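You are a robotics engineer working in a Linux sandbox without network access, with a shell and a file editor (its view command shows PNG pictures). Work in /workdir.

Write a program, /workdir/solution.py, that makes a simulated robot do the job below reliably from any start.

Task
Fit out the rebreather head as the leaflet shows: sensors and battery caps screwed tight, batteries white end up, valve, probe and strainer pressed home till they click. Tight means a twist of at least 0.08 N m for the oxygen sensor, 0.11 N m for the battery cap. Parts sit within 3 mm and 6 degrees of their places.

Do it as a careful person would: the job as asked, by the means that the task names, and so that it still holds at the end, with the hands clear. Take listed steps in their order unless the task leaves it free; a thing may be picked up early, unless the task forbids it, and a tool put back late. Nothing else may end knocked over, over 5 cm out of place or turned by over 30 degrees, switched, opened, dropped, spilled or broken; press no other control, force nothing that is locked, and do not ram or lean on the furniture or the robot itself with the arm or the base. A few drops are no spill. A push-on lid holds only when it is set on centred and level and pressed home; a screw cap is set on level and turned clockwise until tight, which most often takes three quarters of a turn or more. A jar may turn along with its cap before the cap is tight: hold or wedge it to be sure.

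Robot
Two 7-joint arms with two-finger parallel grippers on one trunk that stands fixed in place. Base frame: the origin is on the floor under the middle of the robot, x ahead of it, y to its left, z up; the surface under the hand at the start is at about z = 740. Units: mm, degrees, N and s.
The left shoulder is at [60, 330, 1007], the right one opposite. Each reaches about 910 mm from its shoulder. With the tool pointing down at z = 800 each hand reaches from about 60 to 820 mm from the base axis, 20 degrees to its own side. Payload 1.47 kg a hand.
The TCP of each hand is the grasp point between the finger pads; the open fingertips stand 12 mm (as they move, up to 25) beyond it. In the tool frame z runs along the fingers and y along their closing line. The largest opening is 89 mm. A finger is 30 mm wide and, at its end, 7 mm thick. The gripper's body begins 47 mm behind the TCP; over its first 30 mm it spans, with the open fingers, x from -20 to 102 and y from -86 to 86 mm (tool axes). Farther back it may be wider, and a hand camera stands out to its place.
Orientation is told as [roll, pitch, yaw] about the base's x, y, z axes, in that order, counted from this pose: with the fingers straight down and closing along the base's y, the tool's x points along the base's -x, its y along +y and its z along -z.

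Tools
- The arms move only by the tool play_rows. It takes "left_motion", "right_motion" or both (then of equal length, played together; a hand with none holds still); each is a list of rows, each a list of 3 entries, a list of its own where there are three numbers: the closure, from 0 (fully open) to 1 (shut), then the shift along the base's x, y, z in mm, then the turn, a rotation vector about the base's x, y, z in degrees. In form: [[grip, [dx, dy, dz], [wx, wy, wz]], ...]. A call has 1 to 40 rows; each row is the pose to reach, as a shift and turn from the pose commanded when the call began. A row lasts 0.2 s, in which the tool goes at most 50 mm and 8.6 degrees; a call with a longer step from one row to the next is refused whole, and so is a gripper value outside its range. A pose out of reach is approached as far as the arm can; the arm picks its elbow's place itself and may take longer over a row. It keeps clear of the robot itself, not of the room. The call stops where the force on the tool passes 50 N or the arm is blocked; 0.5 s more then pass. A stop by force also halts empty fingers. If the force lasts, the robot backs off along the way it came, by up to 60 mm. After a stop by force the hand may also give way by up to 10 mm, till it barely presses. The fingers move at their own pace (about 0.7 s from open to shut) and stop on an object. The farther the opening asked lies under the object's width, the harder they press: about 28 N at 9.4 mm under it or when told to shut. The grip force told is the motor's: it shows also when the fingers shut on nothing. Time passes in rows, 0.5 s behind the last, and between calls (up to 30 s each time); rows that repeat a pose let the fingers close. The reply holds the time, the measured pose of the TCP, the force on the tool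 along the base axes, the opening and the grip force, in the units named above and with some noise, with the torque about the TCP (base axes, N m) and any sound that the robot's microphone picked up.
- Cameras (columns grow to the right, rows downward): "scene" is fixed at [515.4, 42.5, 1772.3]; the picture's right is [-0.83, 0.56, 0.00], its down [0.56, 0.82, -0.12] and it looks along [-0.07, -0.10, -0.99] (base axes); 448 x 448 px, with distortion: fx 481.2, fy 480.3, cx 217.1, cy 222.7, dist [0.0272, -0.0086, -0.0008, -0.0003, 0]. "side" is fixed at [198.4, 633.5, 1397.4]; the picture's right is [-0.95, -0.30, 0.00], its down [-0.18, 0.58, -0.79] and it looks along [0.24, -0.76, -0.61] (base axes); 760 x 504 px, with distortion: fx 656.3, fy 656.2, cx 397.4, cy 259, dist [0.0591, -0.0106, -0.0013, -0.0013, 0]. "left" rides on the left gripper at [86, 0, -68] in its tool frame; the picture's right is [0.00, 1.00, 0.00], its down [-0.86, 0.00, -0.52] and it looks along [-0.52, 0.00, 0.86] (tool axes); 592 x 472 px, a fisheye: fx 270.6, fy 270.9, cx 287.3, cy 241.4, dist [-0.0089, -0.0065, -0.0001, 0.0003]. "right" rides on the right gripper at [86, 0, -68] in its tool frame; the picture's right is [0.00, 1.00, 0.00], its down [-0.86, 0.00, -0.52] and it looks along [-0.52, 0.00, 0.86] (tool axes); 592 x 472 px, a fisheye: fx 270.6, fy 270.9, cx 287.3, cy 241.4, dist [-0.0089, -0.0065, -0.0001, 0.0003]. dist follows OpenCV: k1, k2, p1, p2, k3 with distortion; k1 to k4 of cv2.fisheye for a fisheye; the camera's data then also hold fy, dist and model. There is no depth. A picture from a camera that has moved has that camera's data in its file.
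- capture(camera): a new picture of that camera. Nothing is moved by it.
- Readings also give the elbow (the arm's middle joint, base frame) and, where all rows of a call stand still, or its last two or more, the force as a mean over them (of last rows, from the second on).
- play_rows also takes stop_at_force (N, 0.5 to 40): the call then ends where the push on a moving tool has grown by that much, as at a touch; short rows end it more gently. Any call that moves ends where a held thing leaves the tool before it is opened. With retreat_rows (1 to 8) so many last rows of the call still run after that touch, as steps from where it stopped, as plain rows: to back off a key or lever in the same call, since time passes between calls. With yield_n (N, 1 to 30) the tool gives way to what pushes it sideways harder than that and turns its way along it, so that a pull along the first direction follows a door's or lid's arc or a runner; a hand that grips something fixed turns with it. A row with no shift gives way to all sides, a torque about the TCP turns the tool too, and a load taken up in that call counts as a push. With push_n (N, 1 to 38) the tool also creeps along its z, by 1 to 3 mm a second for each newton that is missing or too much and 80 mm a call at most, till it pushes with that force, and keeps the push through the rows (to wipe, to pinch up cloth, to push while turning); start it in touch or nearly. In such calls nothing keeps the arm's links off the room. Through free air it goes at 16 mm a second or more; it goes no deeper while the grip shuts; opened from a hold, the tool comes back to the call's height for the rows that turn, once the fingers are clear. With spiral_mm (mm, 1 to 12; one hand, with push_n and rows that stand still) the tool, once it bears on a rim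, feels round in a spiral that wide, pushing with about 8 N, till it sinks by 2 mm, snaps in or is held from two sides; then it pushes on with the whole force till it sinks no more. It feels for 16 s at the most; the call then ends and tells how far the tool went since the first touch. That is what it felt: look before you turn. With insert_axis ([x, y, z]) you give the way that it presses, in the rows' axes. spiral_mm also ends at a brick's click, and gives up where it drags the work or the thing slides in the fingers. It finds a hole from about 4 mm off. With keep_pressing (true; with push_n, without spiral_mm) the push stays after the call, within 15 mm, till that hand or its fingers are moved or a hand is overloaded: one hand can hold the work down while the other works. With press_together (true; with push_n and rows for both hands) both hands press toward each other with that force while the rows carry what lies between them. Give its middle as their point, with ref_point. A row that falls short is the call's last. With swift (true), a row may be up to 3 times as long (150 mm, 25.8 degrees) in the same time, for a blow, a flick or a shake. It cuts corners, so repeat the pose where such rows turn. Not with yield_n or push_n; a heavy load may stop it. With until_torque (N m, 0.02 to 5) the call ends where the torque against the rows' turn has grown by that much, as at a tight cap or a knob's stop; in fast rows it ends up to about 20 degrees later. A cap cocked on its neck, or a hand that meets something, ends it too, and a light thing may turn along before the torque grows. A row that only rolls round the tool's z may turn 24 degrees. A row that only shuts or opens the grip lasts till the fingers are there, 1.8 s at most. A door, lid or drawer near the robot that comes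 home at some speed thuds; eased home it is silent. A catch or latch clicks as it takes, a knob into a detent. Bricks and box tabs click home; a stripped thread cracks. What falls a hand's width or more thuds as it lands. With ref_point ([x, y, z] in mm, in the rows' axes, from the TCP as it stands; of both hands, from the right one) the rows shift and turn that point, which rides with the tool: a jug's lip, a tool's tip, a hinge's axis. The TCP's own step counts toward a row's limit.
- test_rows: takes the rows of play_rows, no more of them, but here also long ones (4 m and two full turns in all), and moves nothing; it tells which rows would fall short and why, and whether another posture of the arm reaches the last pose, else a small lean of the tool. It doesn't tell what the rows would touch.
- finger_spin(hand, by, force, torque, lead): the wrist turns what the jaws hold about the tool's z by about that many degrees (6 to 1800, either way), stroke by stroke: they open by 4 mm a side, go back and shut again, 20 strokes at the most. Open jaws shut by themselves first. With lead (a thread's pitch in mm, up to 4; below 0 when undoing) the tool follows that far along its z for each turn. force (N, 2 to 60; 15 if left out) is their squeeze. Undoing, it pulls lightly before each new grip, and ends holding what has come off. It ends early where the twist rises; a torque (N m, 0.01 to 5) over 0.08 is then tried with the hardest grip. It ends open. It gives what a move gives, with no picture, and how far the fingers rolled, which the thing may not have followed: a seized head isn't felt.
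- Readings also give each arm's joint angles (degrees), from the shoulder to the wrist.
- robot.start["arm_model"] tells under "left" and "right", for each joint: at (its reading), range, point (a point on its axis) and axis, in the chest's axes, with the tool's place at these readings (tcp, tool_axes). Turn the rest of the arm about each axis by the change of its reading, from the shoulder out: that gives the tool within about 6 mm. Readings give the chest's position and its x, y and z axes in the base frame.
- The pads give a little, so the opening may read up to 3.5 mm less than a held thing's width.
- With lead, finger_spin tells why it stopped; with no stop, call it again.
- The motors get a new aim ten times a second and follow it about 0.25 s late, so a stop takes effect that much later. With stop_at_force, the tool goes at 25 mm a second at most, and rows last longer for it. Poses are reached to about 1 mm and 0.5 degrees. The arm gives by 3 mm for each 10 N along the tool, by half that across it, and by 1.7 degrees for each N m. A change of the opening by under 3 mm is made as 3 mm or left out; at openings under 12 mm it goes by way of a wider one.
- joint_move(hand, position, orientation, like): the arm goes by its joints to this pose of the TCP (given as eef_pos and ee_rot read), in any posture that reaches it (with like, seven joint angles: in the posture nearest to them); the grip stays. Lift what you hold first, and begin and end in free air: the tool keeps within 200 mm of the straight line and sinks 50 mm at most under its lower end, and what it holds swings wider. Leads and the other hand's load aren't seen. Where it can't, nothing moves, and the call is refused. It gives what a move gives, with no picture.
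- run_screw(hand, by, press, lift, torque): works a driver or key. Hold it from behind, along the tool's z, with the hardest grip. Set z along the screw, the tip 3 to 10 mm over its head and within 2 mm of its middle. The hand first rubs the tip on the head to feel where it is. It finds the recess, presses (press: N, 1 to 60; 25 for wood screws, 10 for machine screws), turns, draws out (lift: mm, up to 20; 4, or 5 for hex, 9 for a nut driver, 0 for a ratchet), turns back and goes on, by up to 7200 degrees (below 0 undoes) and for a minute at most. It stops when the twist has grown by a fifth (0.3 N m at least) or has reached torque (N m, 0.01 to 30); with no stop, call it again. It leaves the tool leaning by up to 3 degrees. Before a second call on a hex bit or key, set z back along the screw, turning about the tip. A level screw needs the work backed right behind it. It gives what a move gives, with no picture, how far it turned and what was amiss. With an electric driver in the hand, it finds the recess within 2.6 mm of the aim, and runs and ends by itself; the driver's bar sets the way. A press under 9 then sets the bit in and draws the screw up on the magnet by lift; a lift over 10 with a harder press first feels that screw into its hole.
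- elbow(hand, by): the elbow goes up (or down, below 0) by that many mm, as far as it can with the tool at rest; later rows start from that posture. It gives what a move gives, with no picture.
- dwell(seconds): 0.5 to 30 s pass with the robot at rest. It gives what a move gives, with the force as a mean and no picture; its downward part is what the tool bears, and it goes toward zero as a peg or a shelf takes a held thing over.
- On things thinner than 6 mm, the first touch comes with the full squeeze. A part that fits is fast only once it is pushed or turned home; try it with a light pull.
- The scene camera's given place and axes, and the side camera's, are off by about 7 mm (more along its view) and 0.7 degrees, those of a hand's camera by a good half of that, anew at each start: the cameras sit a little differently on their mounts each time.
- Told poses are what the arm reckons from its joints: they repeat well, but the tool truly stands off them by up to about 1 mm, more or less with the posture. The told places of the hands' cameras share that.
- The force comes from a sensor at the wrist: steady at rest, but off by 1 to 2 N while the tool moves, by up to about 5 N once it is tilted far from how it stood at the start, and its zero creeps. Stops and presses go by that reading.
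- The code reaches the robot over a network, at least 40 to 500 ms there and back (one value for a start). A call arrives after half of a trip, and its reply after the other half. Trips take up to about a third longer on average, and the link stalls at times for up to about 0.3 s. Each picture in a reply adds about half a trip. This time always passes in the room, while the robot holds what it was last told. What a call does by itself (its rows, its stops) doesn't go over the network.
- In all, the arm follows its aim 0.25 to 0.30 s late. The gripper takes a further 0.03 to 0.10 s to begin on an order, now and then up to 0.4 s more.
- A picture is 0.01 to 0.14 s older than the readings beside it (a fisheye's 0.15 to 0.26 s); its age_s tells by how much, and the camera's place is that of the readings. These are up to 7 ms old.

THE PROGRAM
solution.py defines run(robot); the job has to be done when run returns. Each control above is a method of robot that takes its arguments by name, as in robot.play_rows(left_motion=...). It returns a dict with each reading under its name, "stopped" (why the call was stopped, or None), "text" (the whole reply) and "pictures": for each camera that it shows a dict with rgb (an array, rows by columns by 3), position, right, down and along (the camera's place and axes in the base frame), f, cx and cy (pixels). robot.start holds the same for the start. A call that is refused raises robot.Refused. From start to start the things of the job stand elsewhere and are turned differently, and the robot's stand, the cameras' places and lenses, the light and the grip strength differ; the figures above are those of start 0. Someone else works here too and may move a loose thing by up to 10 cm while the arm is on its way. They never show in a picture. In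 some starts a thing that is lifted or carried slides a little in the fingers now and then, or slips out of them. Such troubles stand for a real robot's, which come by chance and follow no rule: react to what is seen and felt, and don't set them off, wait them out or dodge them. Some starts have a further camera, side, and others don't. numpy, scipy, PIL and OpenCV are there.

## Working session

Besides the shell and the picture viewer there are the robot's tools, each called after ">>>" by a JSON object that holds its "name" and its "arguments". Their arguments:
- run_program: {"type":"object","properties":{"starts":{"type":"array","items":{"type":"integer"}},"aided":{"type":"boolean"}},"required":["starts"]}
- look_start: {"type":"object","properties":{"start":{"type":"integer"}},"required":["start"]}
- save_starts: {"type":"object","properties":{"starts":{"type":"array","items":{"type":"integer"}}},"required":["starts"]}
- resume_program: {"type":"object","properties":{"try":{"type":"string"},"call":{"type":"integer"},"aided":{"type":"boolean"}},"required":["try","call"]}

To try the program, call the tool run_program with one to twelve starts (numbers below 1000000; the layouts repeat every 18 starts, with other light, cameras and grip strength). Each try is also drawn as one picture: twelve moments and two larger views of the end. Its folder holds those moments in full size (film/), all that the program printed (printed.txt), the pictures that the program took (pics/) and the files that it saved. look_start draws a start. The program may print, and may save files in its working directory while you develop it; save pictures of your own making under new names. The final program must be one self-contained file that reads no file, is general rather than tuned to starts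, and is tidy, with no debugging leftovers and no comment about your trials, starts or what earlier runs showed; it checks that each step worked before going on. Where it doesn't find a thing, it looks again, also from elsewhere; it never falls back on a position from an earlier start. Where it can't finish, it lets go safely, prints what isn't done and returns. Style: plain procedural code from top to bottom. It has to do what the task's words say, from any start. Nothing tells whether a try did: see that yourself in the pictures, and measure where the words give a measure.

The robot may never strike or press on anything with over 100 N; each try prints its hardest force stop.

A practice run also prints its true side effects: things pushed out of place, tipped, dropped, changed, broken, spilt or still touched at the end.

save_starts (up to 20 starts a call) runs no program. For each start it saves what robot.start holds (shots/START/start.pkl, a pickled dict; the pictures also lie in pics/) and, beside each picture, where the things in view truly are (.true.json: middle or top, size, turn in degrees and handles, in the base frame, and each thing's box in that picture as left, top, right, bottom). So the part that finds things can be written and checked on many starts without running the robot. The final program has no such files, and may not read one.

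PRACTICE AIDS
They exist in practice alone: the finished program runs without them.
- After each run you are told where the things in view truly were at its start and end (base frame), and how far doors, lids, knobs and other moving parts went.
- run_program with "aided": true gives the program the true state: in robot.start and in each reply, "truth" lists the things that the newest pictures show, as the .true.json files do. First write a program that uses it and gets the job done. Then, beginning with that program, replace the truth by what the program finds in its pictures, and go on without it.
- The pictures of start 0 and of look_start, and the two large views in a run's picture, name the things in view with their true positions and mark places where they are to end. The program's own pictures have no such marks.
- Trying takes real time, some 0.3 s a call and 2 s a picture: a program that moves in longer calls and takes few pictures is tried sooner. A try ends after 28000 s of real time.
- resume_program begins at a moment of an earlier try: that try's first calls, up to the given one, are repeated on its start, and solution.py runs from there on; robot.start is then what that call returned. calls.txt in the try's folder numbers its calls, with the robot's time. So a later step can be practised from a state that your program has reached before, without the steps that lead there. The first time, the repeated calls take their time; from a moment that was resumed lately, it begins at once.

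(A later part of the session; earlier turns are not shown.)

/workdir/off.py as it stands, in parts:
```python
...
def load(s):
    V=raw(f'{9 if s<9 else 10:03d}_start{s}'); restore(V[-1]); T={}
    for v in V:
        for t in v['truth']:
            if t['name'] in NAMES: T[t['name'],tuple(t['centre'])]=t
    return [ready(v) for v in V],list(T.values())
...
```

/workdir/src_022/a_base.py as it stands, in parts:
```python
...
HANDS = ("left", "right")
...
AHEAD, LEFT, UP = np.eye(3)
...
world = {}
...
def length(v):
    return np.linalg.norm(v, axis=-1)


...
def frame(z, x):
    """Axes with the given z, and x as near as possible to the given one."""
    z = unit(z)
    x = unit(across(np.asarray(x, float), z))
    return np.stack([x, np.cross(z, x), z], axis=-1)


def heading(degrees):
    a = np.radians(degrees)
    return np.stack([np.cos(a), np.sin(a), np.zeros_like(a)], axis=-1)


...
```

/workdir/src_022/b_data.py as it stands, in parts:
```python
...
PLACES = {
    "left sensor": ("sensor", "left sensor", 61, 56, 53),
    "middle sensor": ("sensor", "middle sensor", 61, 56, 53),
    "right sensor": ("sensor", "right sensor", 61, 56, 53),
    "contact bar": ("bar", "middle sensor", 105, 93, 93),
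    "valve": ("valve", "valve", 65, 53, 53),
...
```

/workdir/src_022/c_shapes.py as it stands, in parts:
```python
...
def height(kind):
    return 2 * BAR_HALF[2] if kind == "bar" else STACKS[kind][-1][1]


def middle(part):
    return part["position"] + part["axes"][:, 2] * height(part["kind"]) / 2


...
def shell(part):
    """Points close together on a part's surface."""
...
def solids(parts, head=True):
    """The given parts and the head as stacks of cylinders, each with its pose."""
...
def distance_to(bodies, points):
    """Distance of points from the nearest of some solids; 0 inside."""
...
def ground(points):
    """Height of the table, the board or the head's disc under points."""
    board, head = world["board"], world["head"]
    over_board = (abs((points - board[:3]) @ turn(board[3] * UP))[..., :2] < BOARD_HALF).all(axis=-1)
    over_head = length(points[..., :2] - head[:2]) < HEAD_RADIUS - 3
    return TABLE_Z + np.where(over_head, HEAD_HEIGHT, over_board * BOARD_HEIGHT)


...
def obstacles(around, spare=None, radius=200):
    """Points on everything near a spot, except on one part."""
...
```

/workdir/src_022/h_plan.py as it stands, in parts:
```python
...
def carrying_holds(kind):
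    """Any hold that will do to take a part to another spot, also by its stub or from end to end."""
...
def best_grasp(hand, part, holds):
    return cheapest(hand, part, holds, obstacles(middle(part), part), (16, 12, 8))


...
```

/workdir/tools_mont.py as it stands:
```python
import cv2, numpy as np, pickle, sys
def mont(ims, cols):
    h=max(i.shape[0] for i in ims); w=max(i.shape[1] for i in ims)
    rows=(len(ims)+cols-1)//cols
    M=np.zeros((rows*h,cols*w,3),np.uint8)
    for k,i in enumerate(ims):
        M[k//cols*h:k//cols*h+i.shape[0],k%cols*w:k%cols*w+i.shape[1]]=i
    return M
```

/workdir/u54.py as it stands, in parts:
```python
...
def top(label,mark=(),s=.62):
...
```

View /workdir/v/a.png

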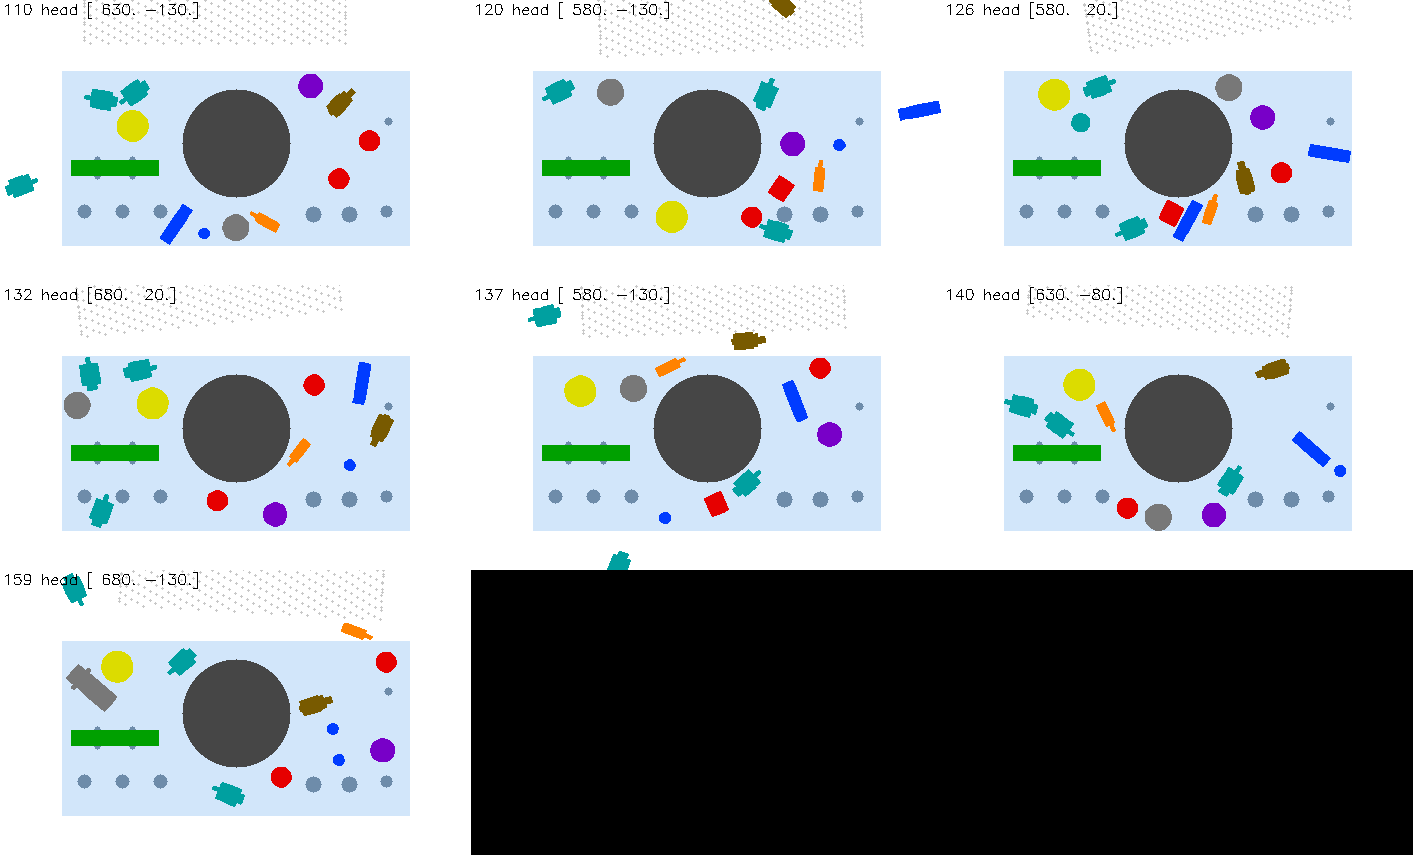

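```bash
cd /workdir && cat > u55.py <<'P'
import os; os.environ['OMP_NUM_THREADS']=os.environ['OPENBLAS_NUM_THREADS']='1'
exec(open('/workdir/off.py').read())
from multiprocessing import Pool
W=pickle.load(open('rworlds.pkl','rb'))
STAGE=dict(sensor=2,valve=4,probe=5,battery=7,cap=9,tube=10,sleeve=11,strainer=12)
def setup(kind,hx,hy,r,az,yaw,stage=None,lie=True):
    world.clear(); world.update(pickle.loads(pickle.dumps(W[100]))); h=np.array([hx,hy,740,0.])
    world.update(head=h,board=h-[25,0,0,0],leaflet=h+[163,0,0,0],failed=[],held={})
    world['fitted']={p:PLACES[p][4] for p in list(PLACES)[:STAGE[kind] if stage is None else stage]}
    ax=frame(heading(az+yaw),UP) if lie else np.eye(3); p=dict(kind=kind,position=h[:3]+r*heading(az)-ax[:,2]*height(kind)/2,axes=ax)
    s=shell(p); p['position'][2]-=(s[:,2]-np.minimum(ground(s),751)).min(); world['loose']=[p]
    o=obstacles(middle(p),p); o=o[o[:,2]>751.5]
    return p if distance_to(solids([p],head=False),o).min()>.5 else None
def ok(p): return min(best_grasp(h,p,carrying_holds(p['kind']))[0] for h in HANDS)<np.inf
def row(a):
    kind,r,yaw,stage=a; s=''
    for az in range(30,331,15):
        p=setup(kind,630,-55,r,az,yaw,stage); s+=' ' if p is None else '.' if ok(p) else 'X'
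    return '%s r%d yaw%4d stage %s |%s|'%(kind,r,yaw,stage,s)
if __name__=='__main__':
    with Pool(2) as P:
        for x in P.imap(row,eval(sys.argv[1])): print(x,flush=True)
P
timeout 570 python3 u55.py "[('probe',r,y,s) for s in (None,) for r in (100,108,117,125,135) for y in (0,45,90,135,180)]+[('probe',r,90,0) for r in (100,108,117)]"
```

```text
probe r100 yaw   0 stage None |                     |
probe r100 yaw  45 stage None |                     |
probe r100 yaw  90 stage None |X.X..XXX.....XXX..X..|
probe r100 yaw 135 stage None |                     |
probe r100 yaw 180 stage None |                     |
probe r108 yaw   0 stage None |                     |
probe r108 yaw  45 stage None |X...XX.....XXX..X...X|
probe r108 yaw  90 stage None |X....................|
probe r108 yaw 135 stage None |                     |
probe r108 yaw 180 stage None |                     |
probe r117 yaw   0 stage None |X....................|
probe r117 yaw  45 stage None |X....X......X........|
probe r117 yaw  90 stage None |X....................|
probe r117 yaw 135 stage None |XX.....X......X......|
probe r117 yaw 180 stage None |X....................|
probe r125 yaw   0 stage None |X....................|
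probe r125 yaw  45 stage None |X............X.......|
probe r125 yaw  90 stage None |.....................|
probe r125 yaw 135 stage None |X......X.............|
probe r125 yaw 180 stage None |.....................|
probe r135 yaw   0 stage None |....... ..... .......|
probe r135 yaw  45 stage None |X............ .......|
probe r135 yaw  90 stage None |.X...................|
probe r135 yaw 135 stage None |....... .............|
probe r135 yaw 180 stage None |X...... ..... .......|
probe r100 yaw  90 stage 0 |X.X...............X..|
probe r108 yaw  90 stage 0 |.....................|
probe r117 yaw  90 stage 0 |.....................|
```

```bash
cd /workdir && cat > u56.py <<'P'
__name__='x'; exec(open('/workdir/u54.py').read())
R={}
for d in sorted(glob.glob('runs/01[678]_*')+glob.glob('runs/020_*')):
    s=int(d.split('start')[1])%18
    with open(d+'/views.pkl','rb') as f:
        try:
            for i in range(18): v=pickle.load(f)
        except EOFError: continue
    if len(v['world']['loose'])==13: R[s]=v['world']
pickle.dump(R,open('real_worlds.pkl','wb')); print(sorted(R))
ims=[]
for n in sorted(R):
    world.clear(); world.update(R[n]); ims.append(top('%d head %s'%(n,world['head'][:2].round()),s=.5))
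    out=[]
    for p in world['loose']:
        if p['kind']=='bar': continue
        r=length((middle(p)-world['head'][:3])[:2]); oth=[q for q in world['loose'] if q is not p]
        g=distance_to(solids(oth,head=False),shell(p)).min()
        if r<135 or g<12: out.append('%s r%.0f g%.0f'%(p['kind'],r,g))
    print(n,out)
while len(ims)%4: ims.append(ims[0]*0)
cv2.imwrite('v/a.png',np.vstack([np.hstack(ims[i:i+4]) for i in range(0,len(ims),4)]))
P
python3 u56.py
```

```text
[0, 1, 2, 3, 4, 5, 6, 7, 8, 9, 10, 11, 12, 13, 14, 15, 16, 17]
0 ['cap r147 g10', 'probe r196 g10', 'sensor r125 g17', 'valve r203 g11']
1 []
2 []
3 ['probe r118 g65']
4 ['sensor r242 g5', 'valve r123 g57']
5 ['cap r127 g23', 'sensor r126 g15']
6 ['sensor r128 g5']
7 ['cap r127 g50']
8 ['sleeve r159 g10', 'sensor r217 g10', 'battery r132 g34']
9 ['sensor r193 g1', 'strainer r199 g1', 'battery r125 g145']
10 ['probe r117 g23', 'sensor r145 g8', 'sensor r175 g10']
11 ['sensor r228 g0']
12 ['sensor r237 g5']
13 []
14 []
15 ['cap r124 g62']
16 ['cap r134 g27']
17 ['sleeve r134 g57', 'strainer r134 g40']
```

View /workdir/v/a.png

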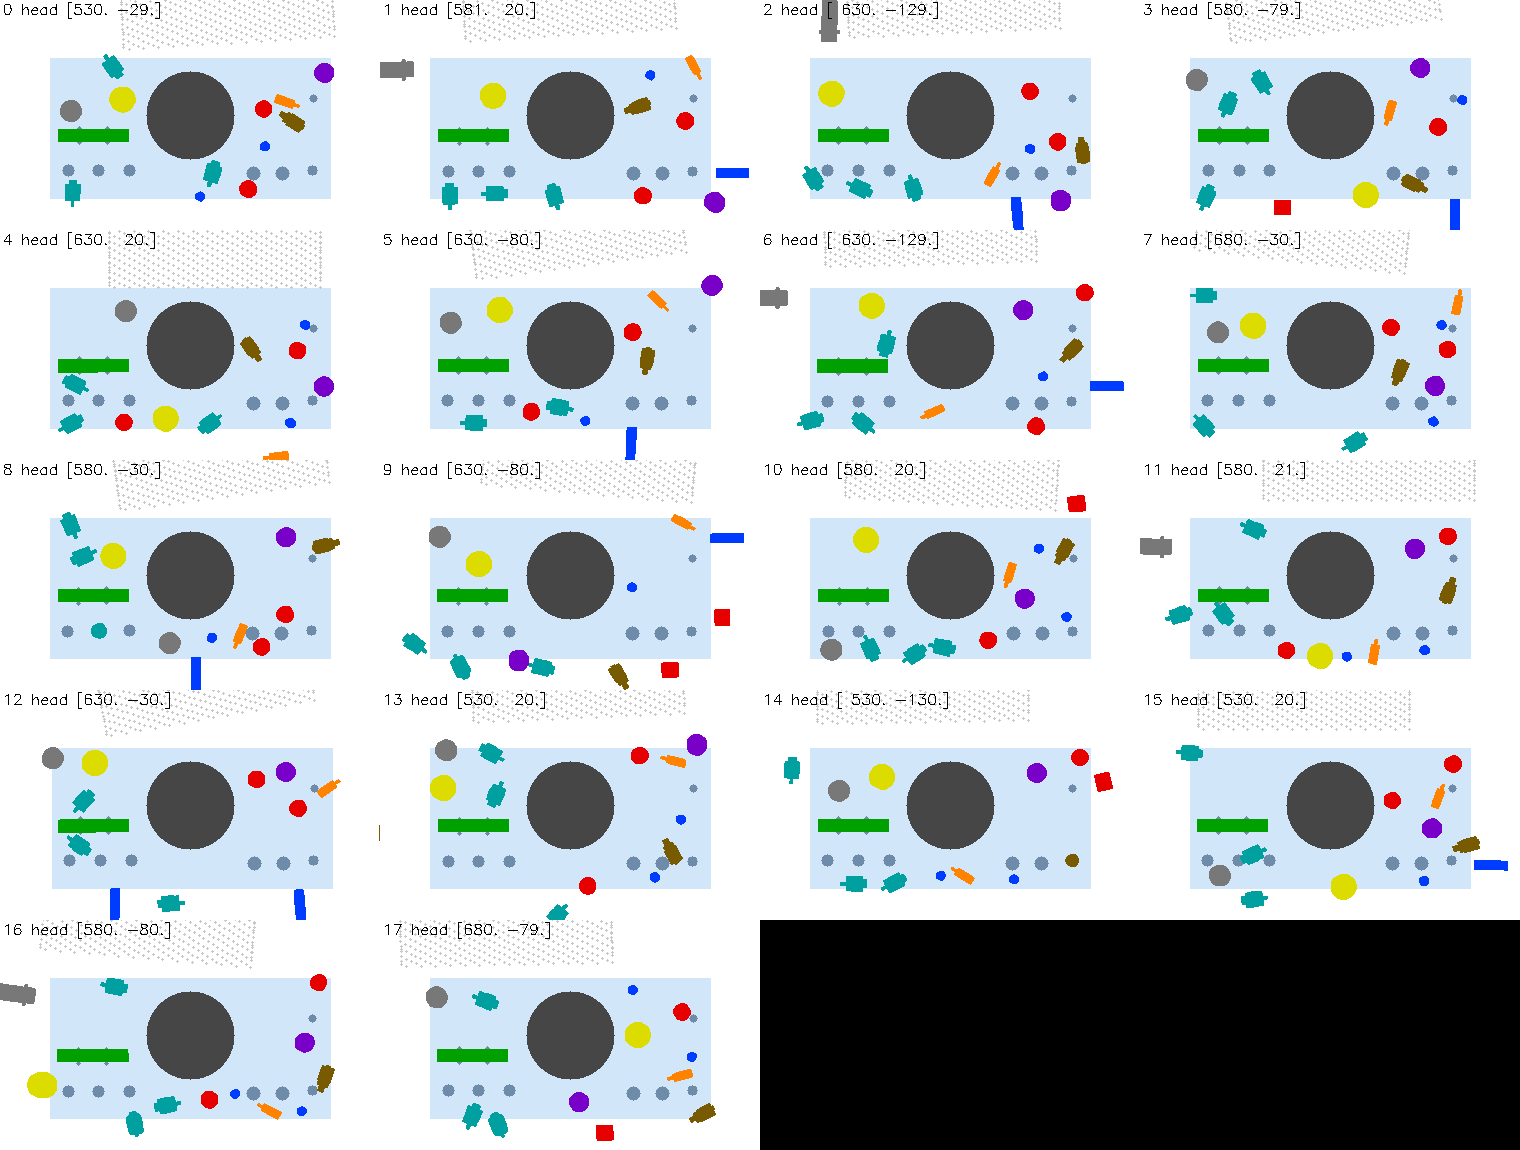

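```bash
cd /workdir && cmp solution.py sol_022.py && echo same && wc -l solution.py && ls
```

```text
same
2040 solution.py
__pycache__
ba_head.py
build.sh
cal005.pkl
calib0.pkl
caprows.pkl
caps.pkl
cases011.pkl
dbg.py
dbg_battery.pkl
dbg_probe.pkl
dbg_sensor.pkl
dbg_tube.pkl
dbg_valve.pkl
dev.py
dev_survey.py
devwrap.py
e1.py
e2.py
e3.py
e4.py
e5.py
e6.py
e7.py
e8.py
ed.py
ev.py
exp.py
exp2.py
exp3.py
groups011.pkl
lg.sh
m_motion_old.py
mem.log
mk_loose.py
mk_truth.py
mock.py
mt.py
mt2.py
mt_random.txt
off.py
p1.py
p2.py
p3.py
pics
ps.log
real_worlds.pkl
resume.json
resume.py
rl.py
rs.py
runs
rworlds.pkl
shots
sol_020.py
sol_022.py
solution.py
src
src_020
src_022
st.py
start0
strainers.pkl
t1.py
t2.py
t3.py
t4.py
t5.py
t6.py
t7.py
t8.py
t9.py
tilted.pkl
tools_cam.py
tools_mont.py
tools_truth.py
truth_parts.pkl
u1.py
u10.pkl
u10.py
u11.py
u12.py
u13.py
u14.py
u15.py
u16.py
u17.py
u18.py
u19.py
u2.py
u20.py
u21.py
u22.py
u23.py
u24.py
u25.py
u26.py
u27.py
u28.py
u29.py
u3.py
u30.py
u31.py
u32.py
u33.py
u34.py
u35.py
u36.py
u37.py
u38.py
u39.py
u4.py
u40.py
u41.py
u42.py
u43.py
u44.py
u45.py
u46.py
u47.py
u48.py
u49.py
u5.py
u50.py
u51.py
u52.py
u53.py
u54.py
u55.py
u56.py
u6.py
u7.py
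u8.py
u9.py
v
worlds.pkl
x1.py
```

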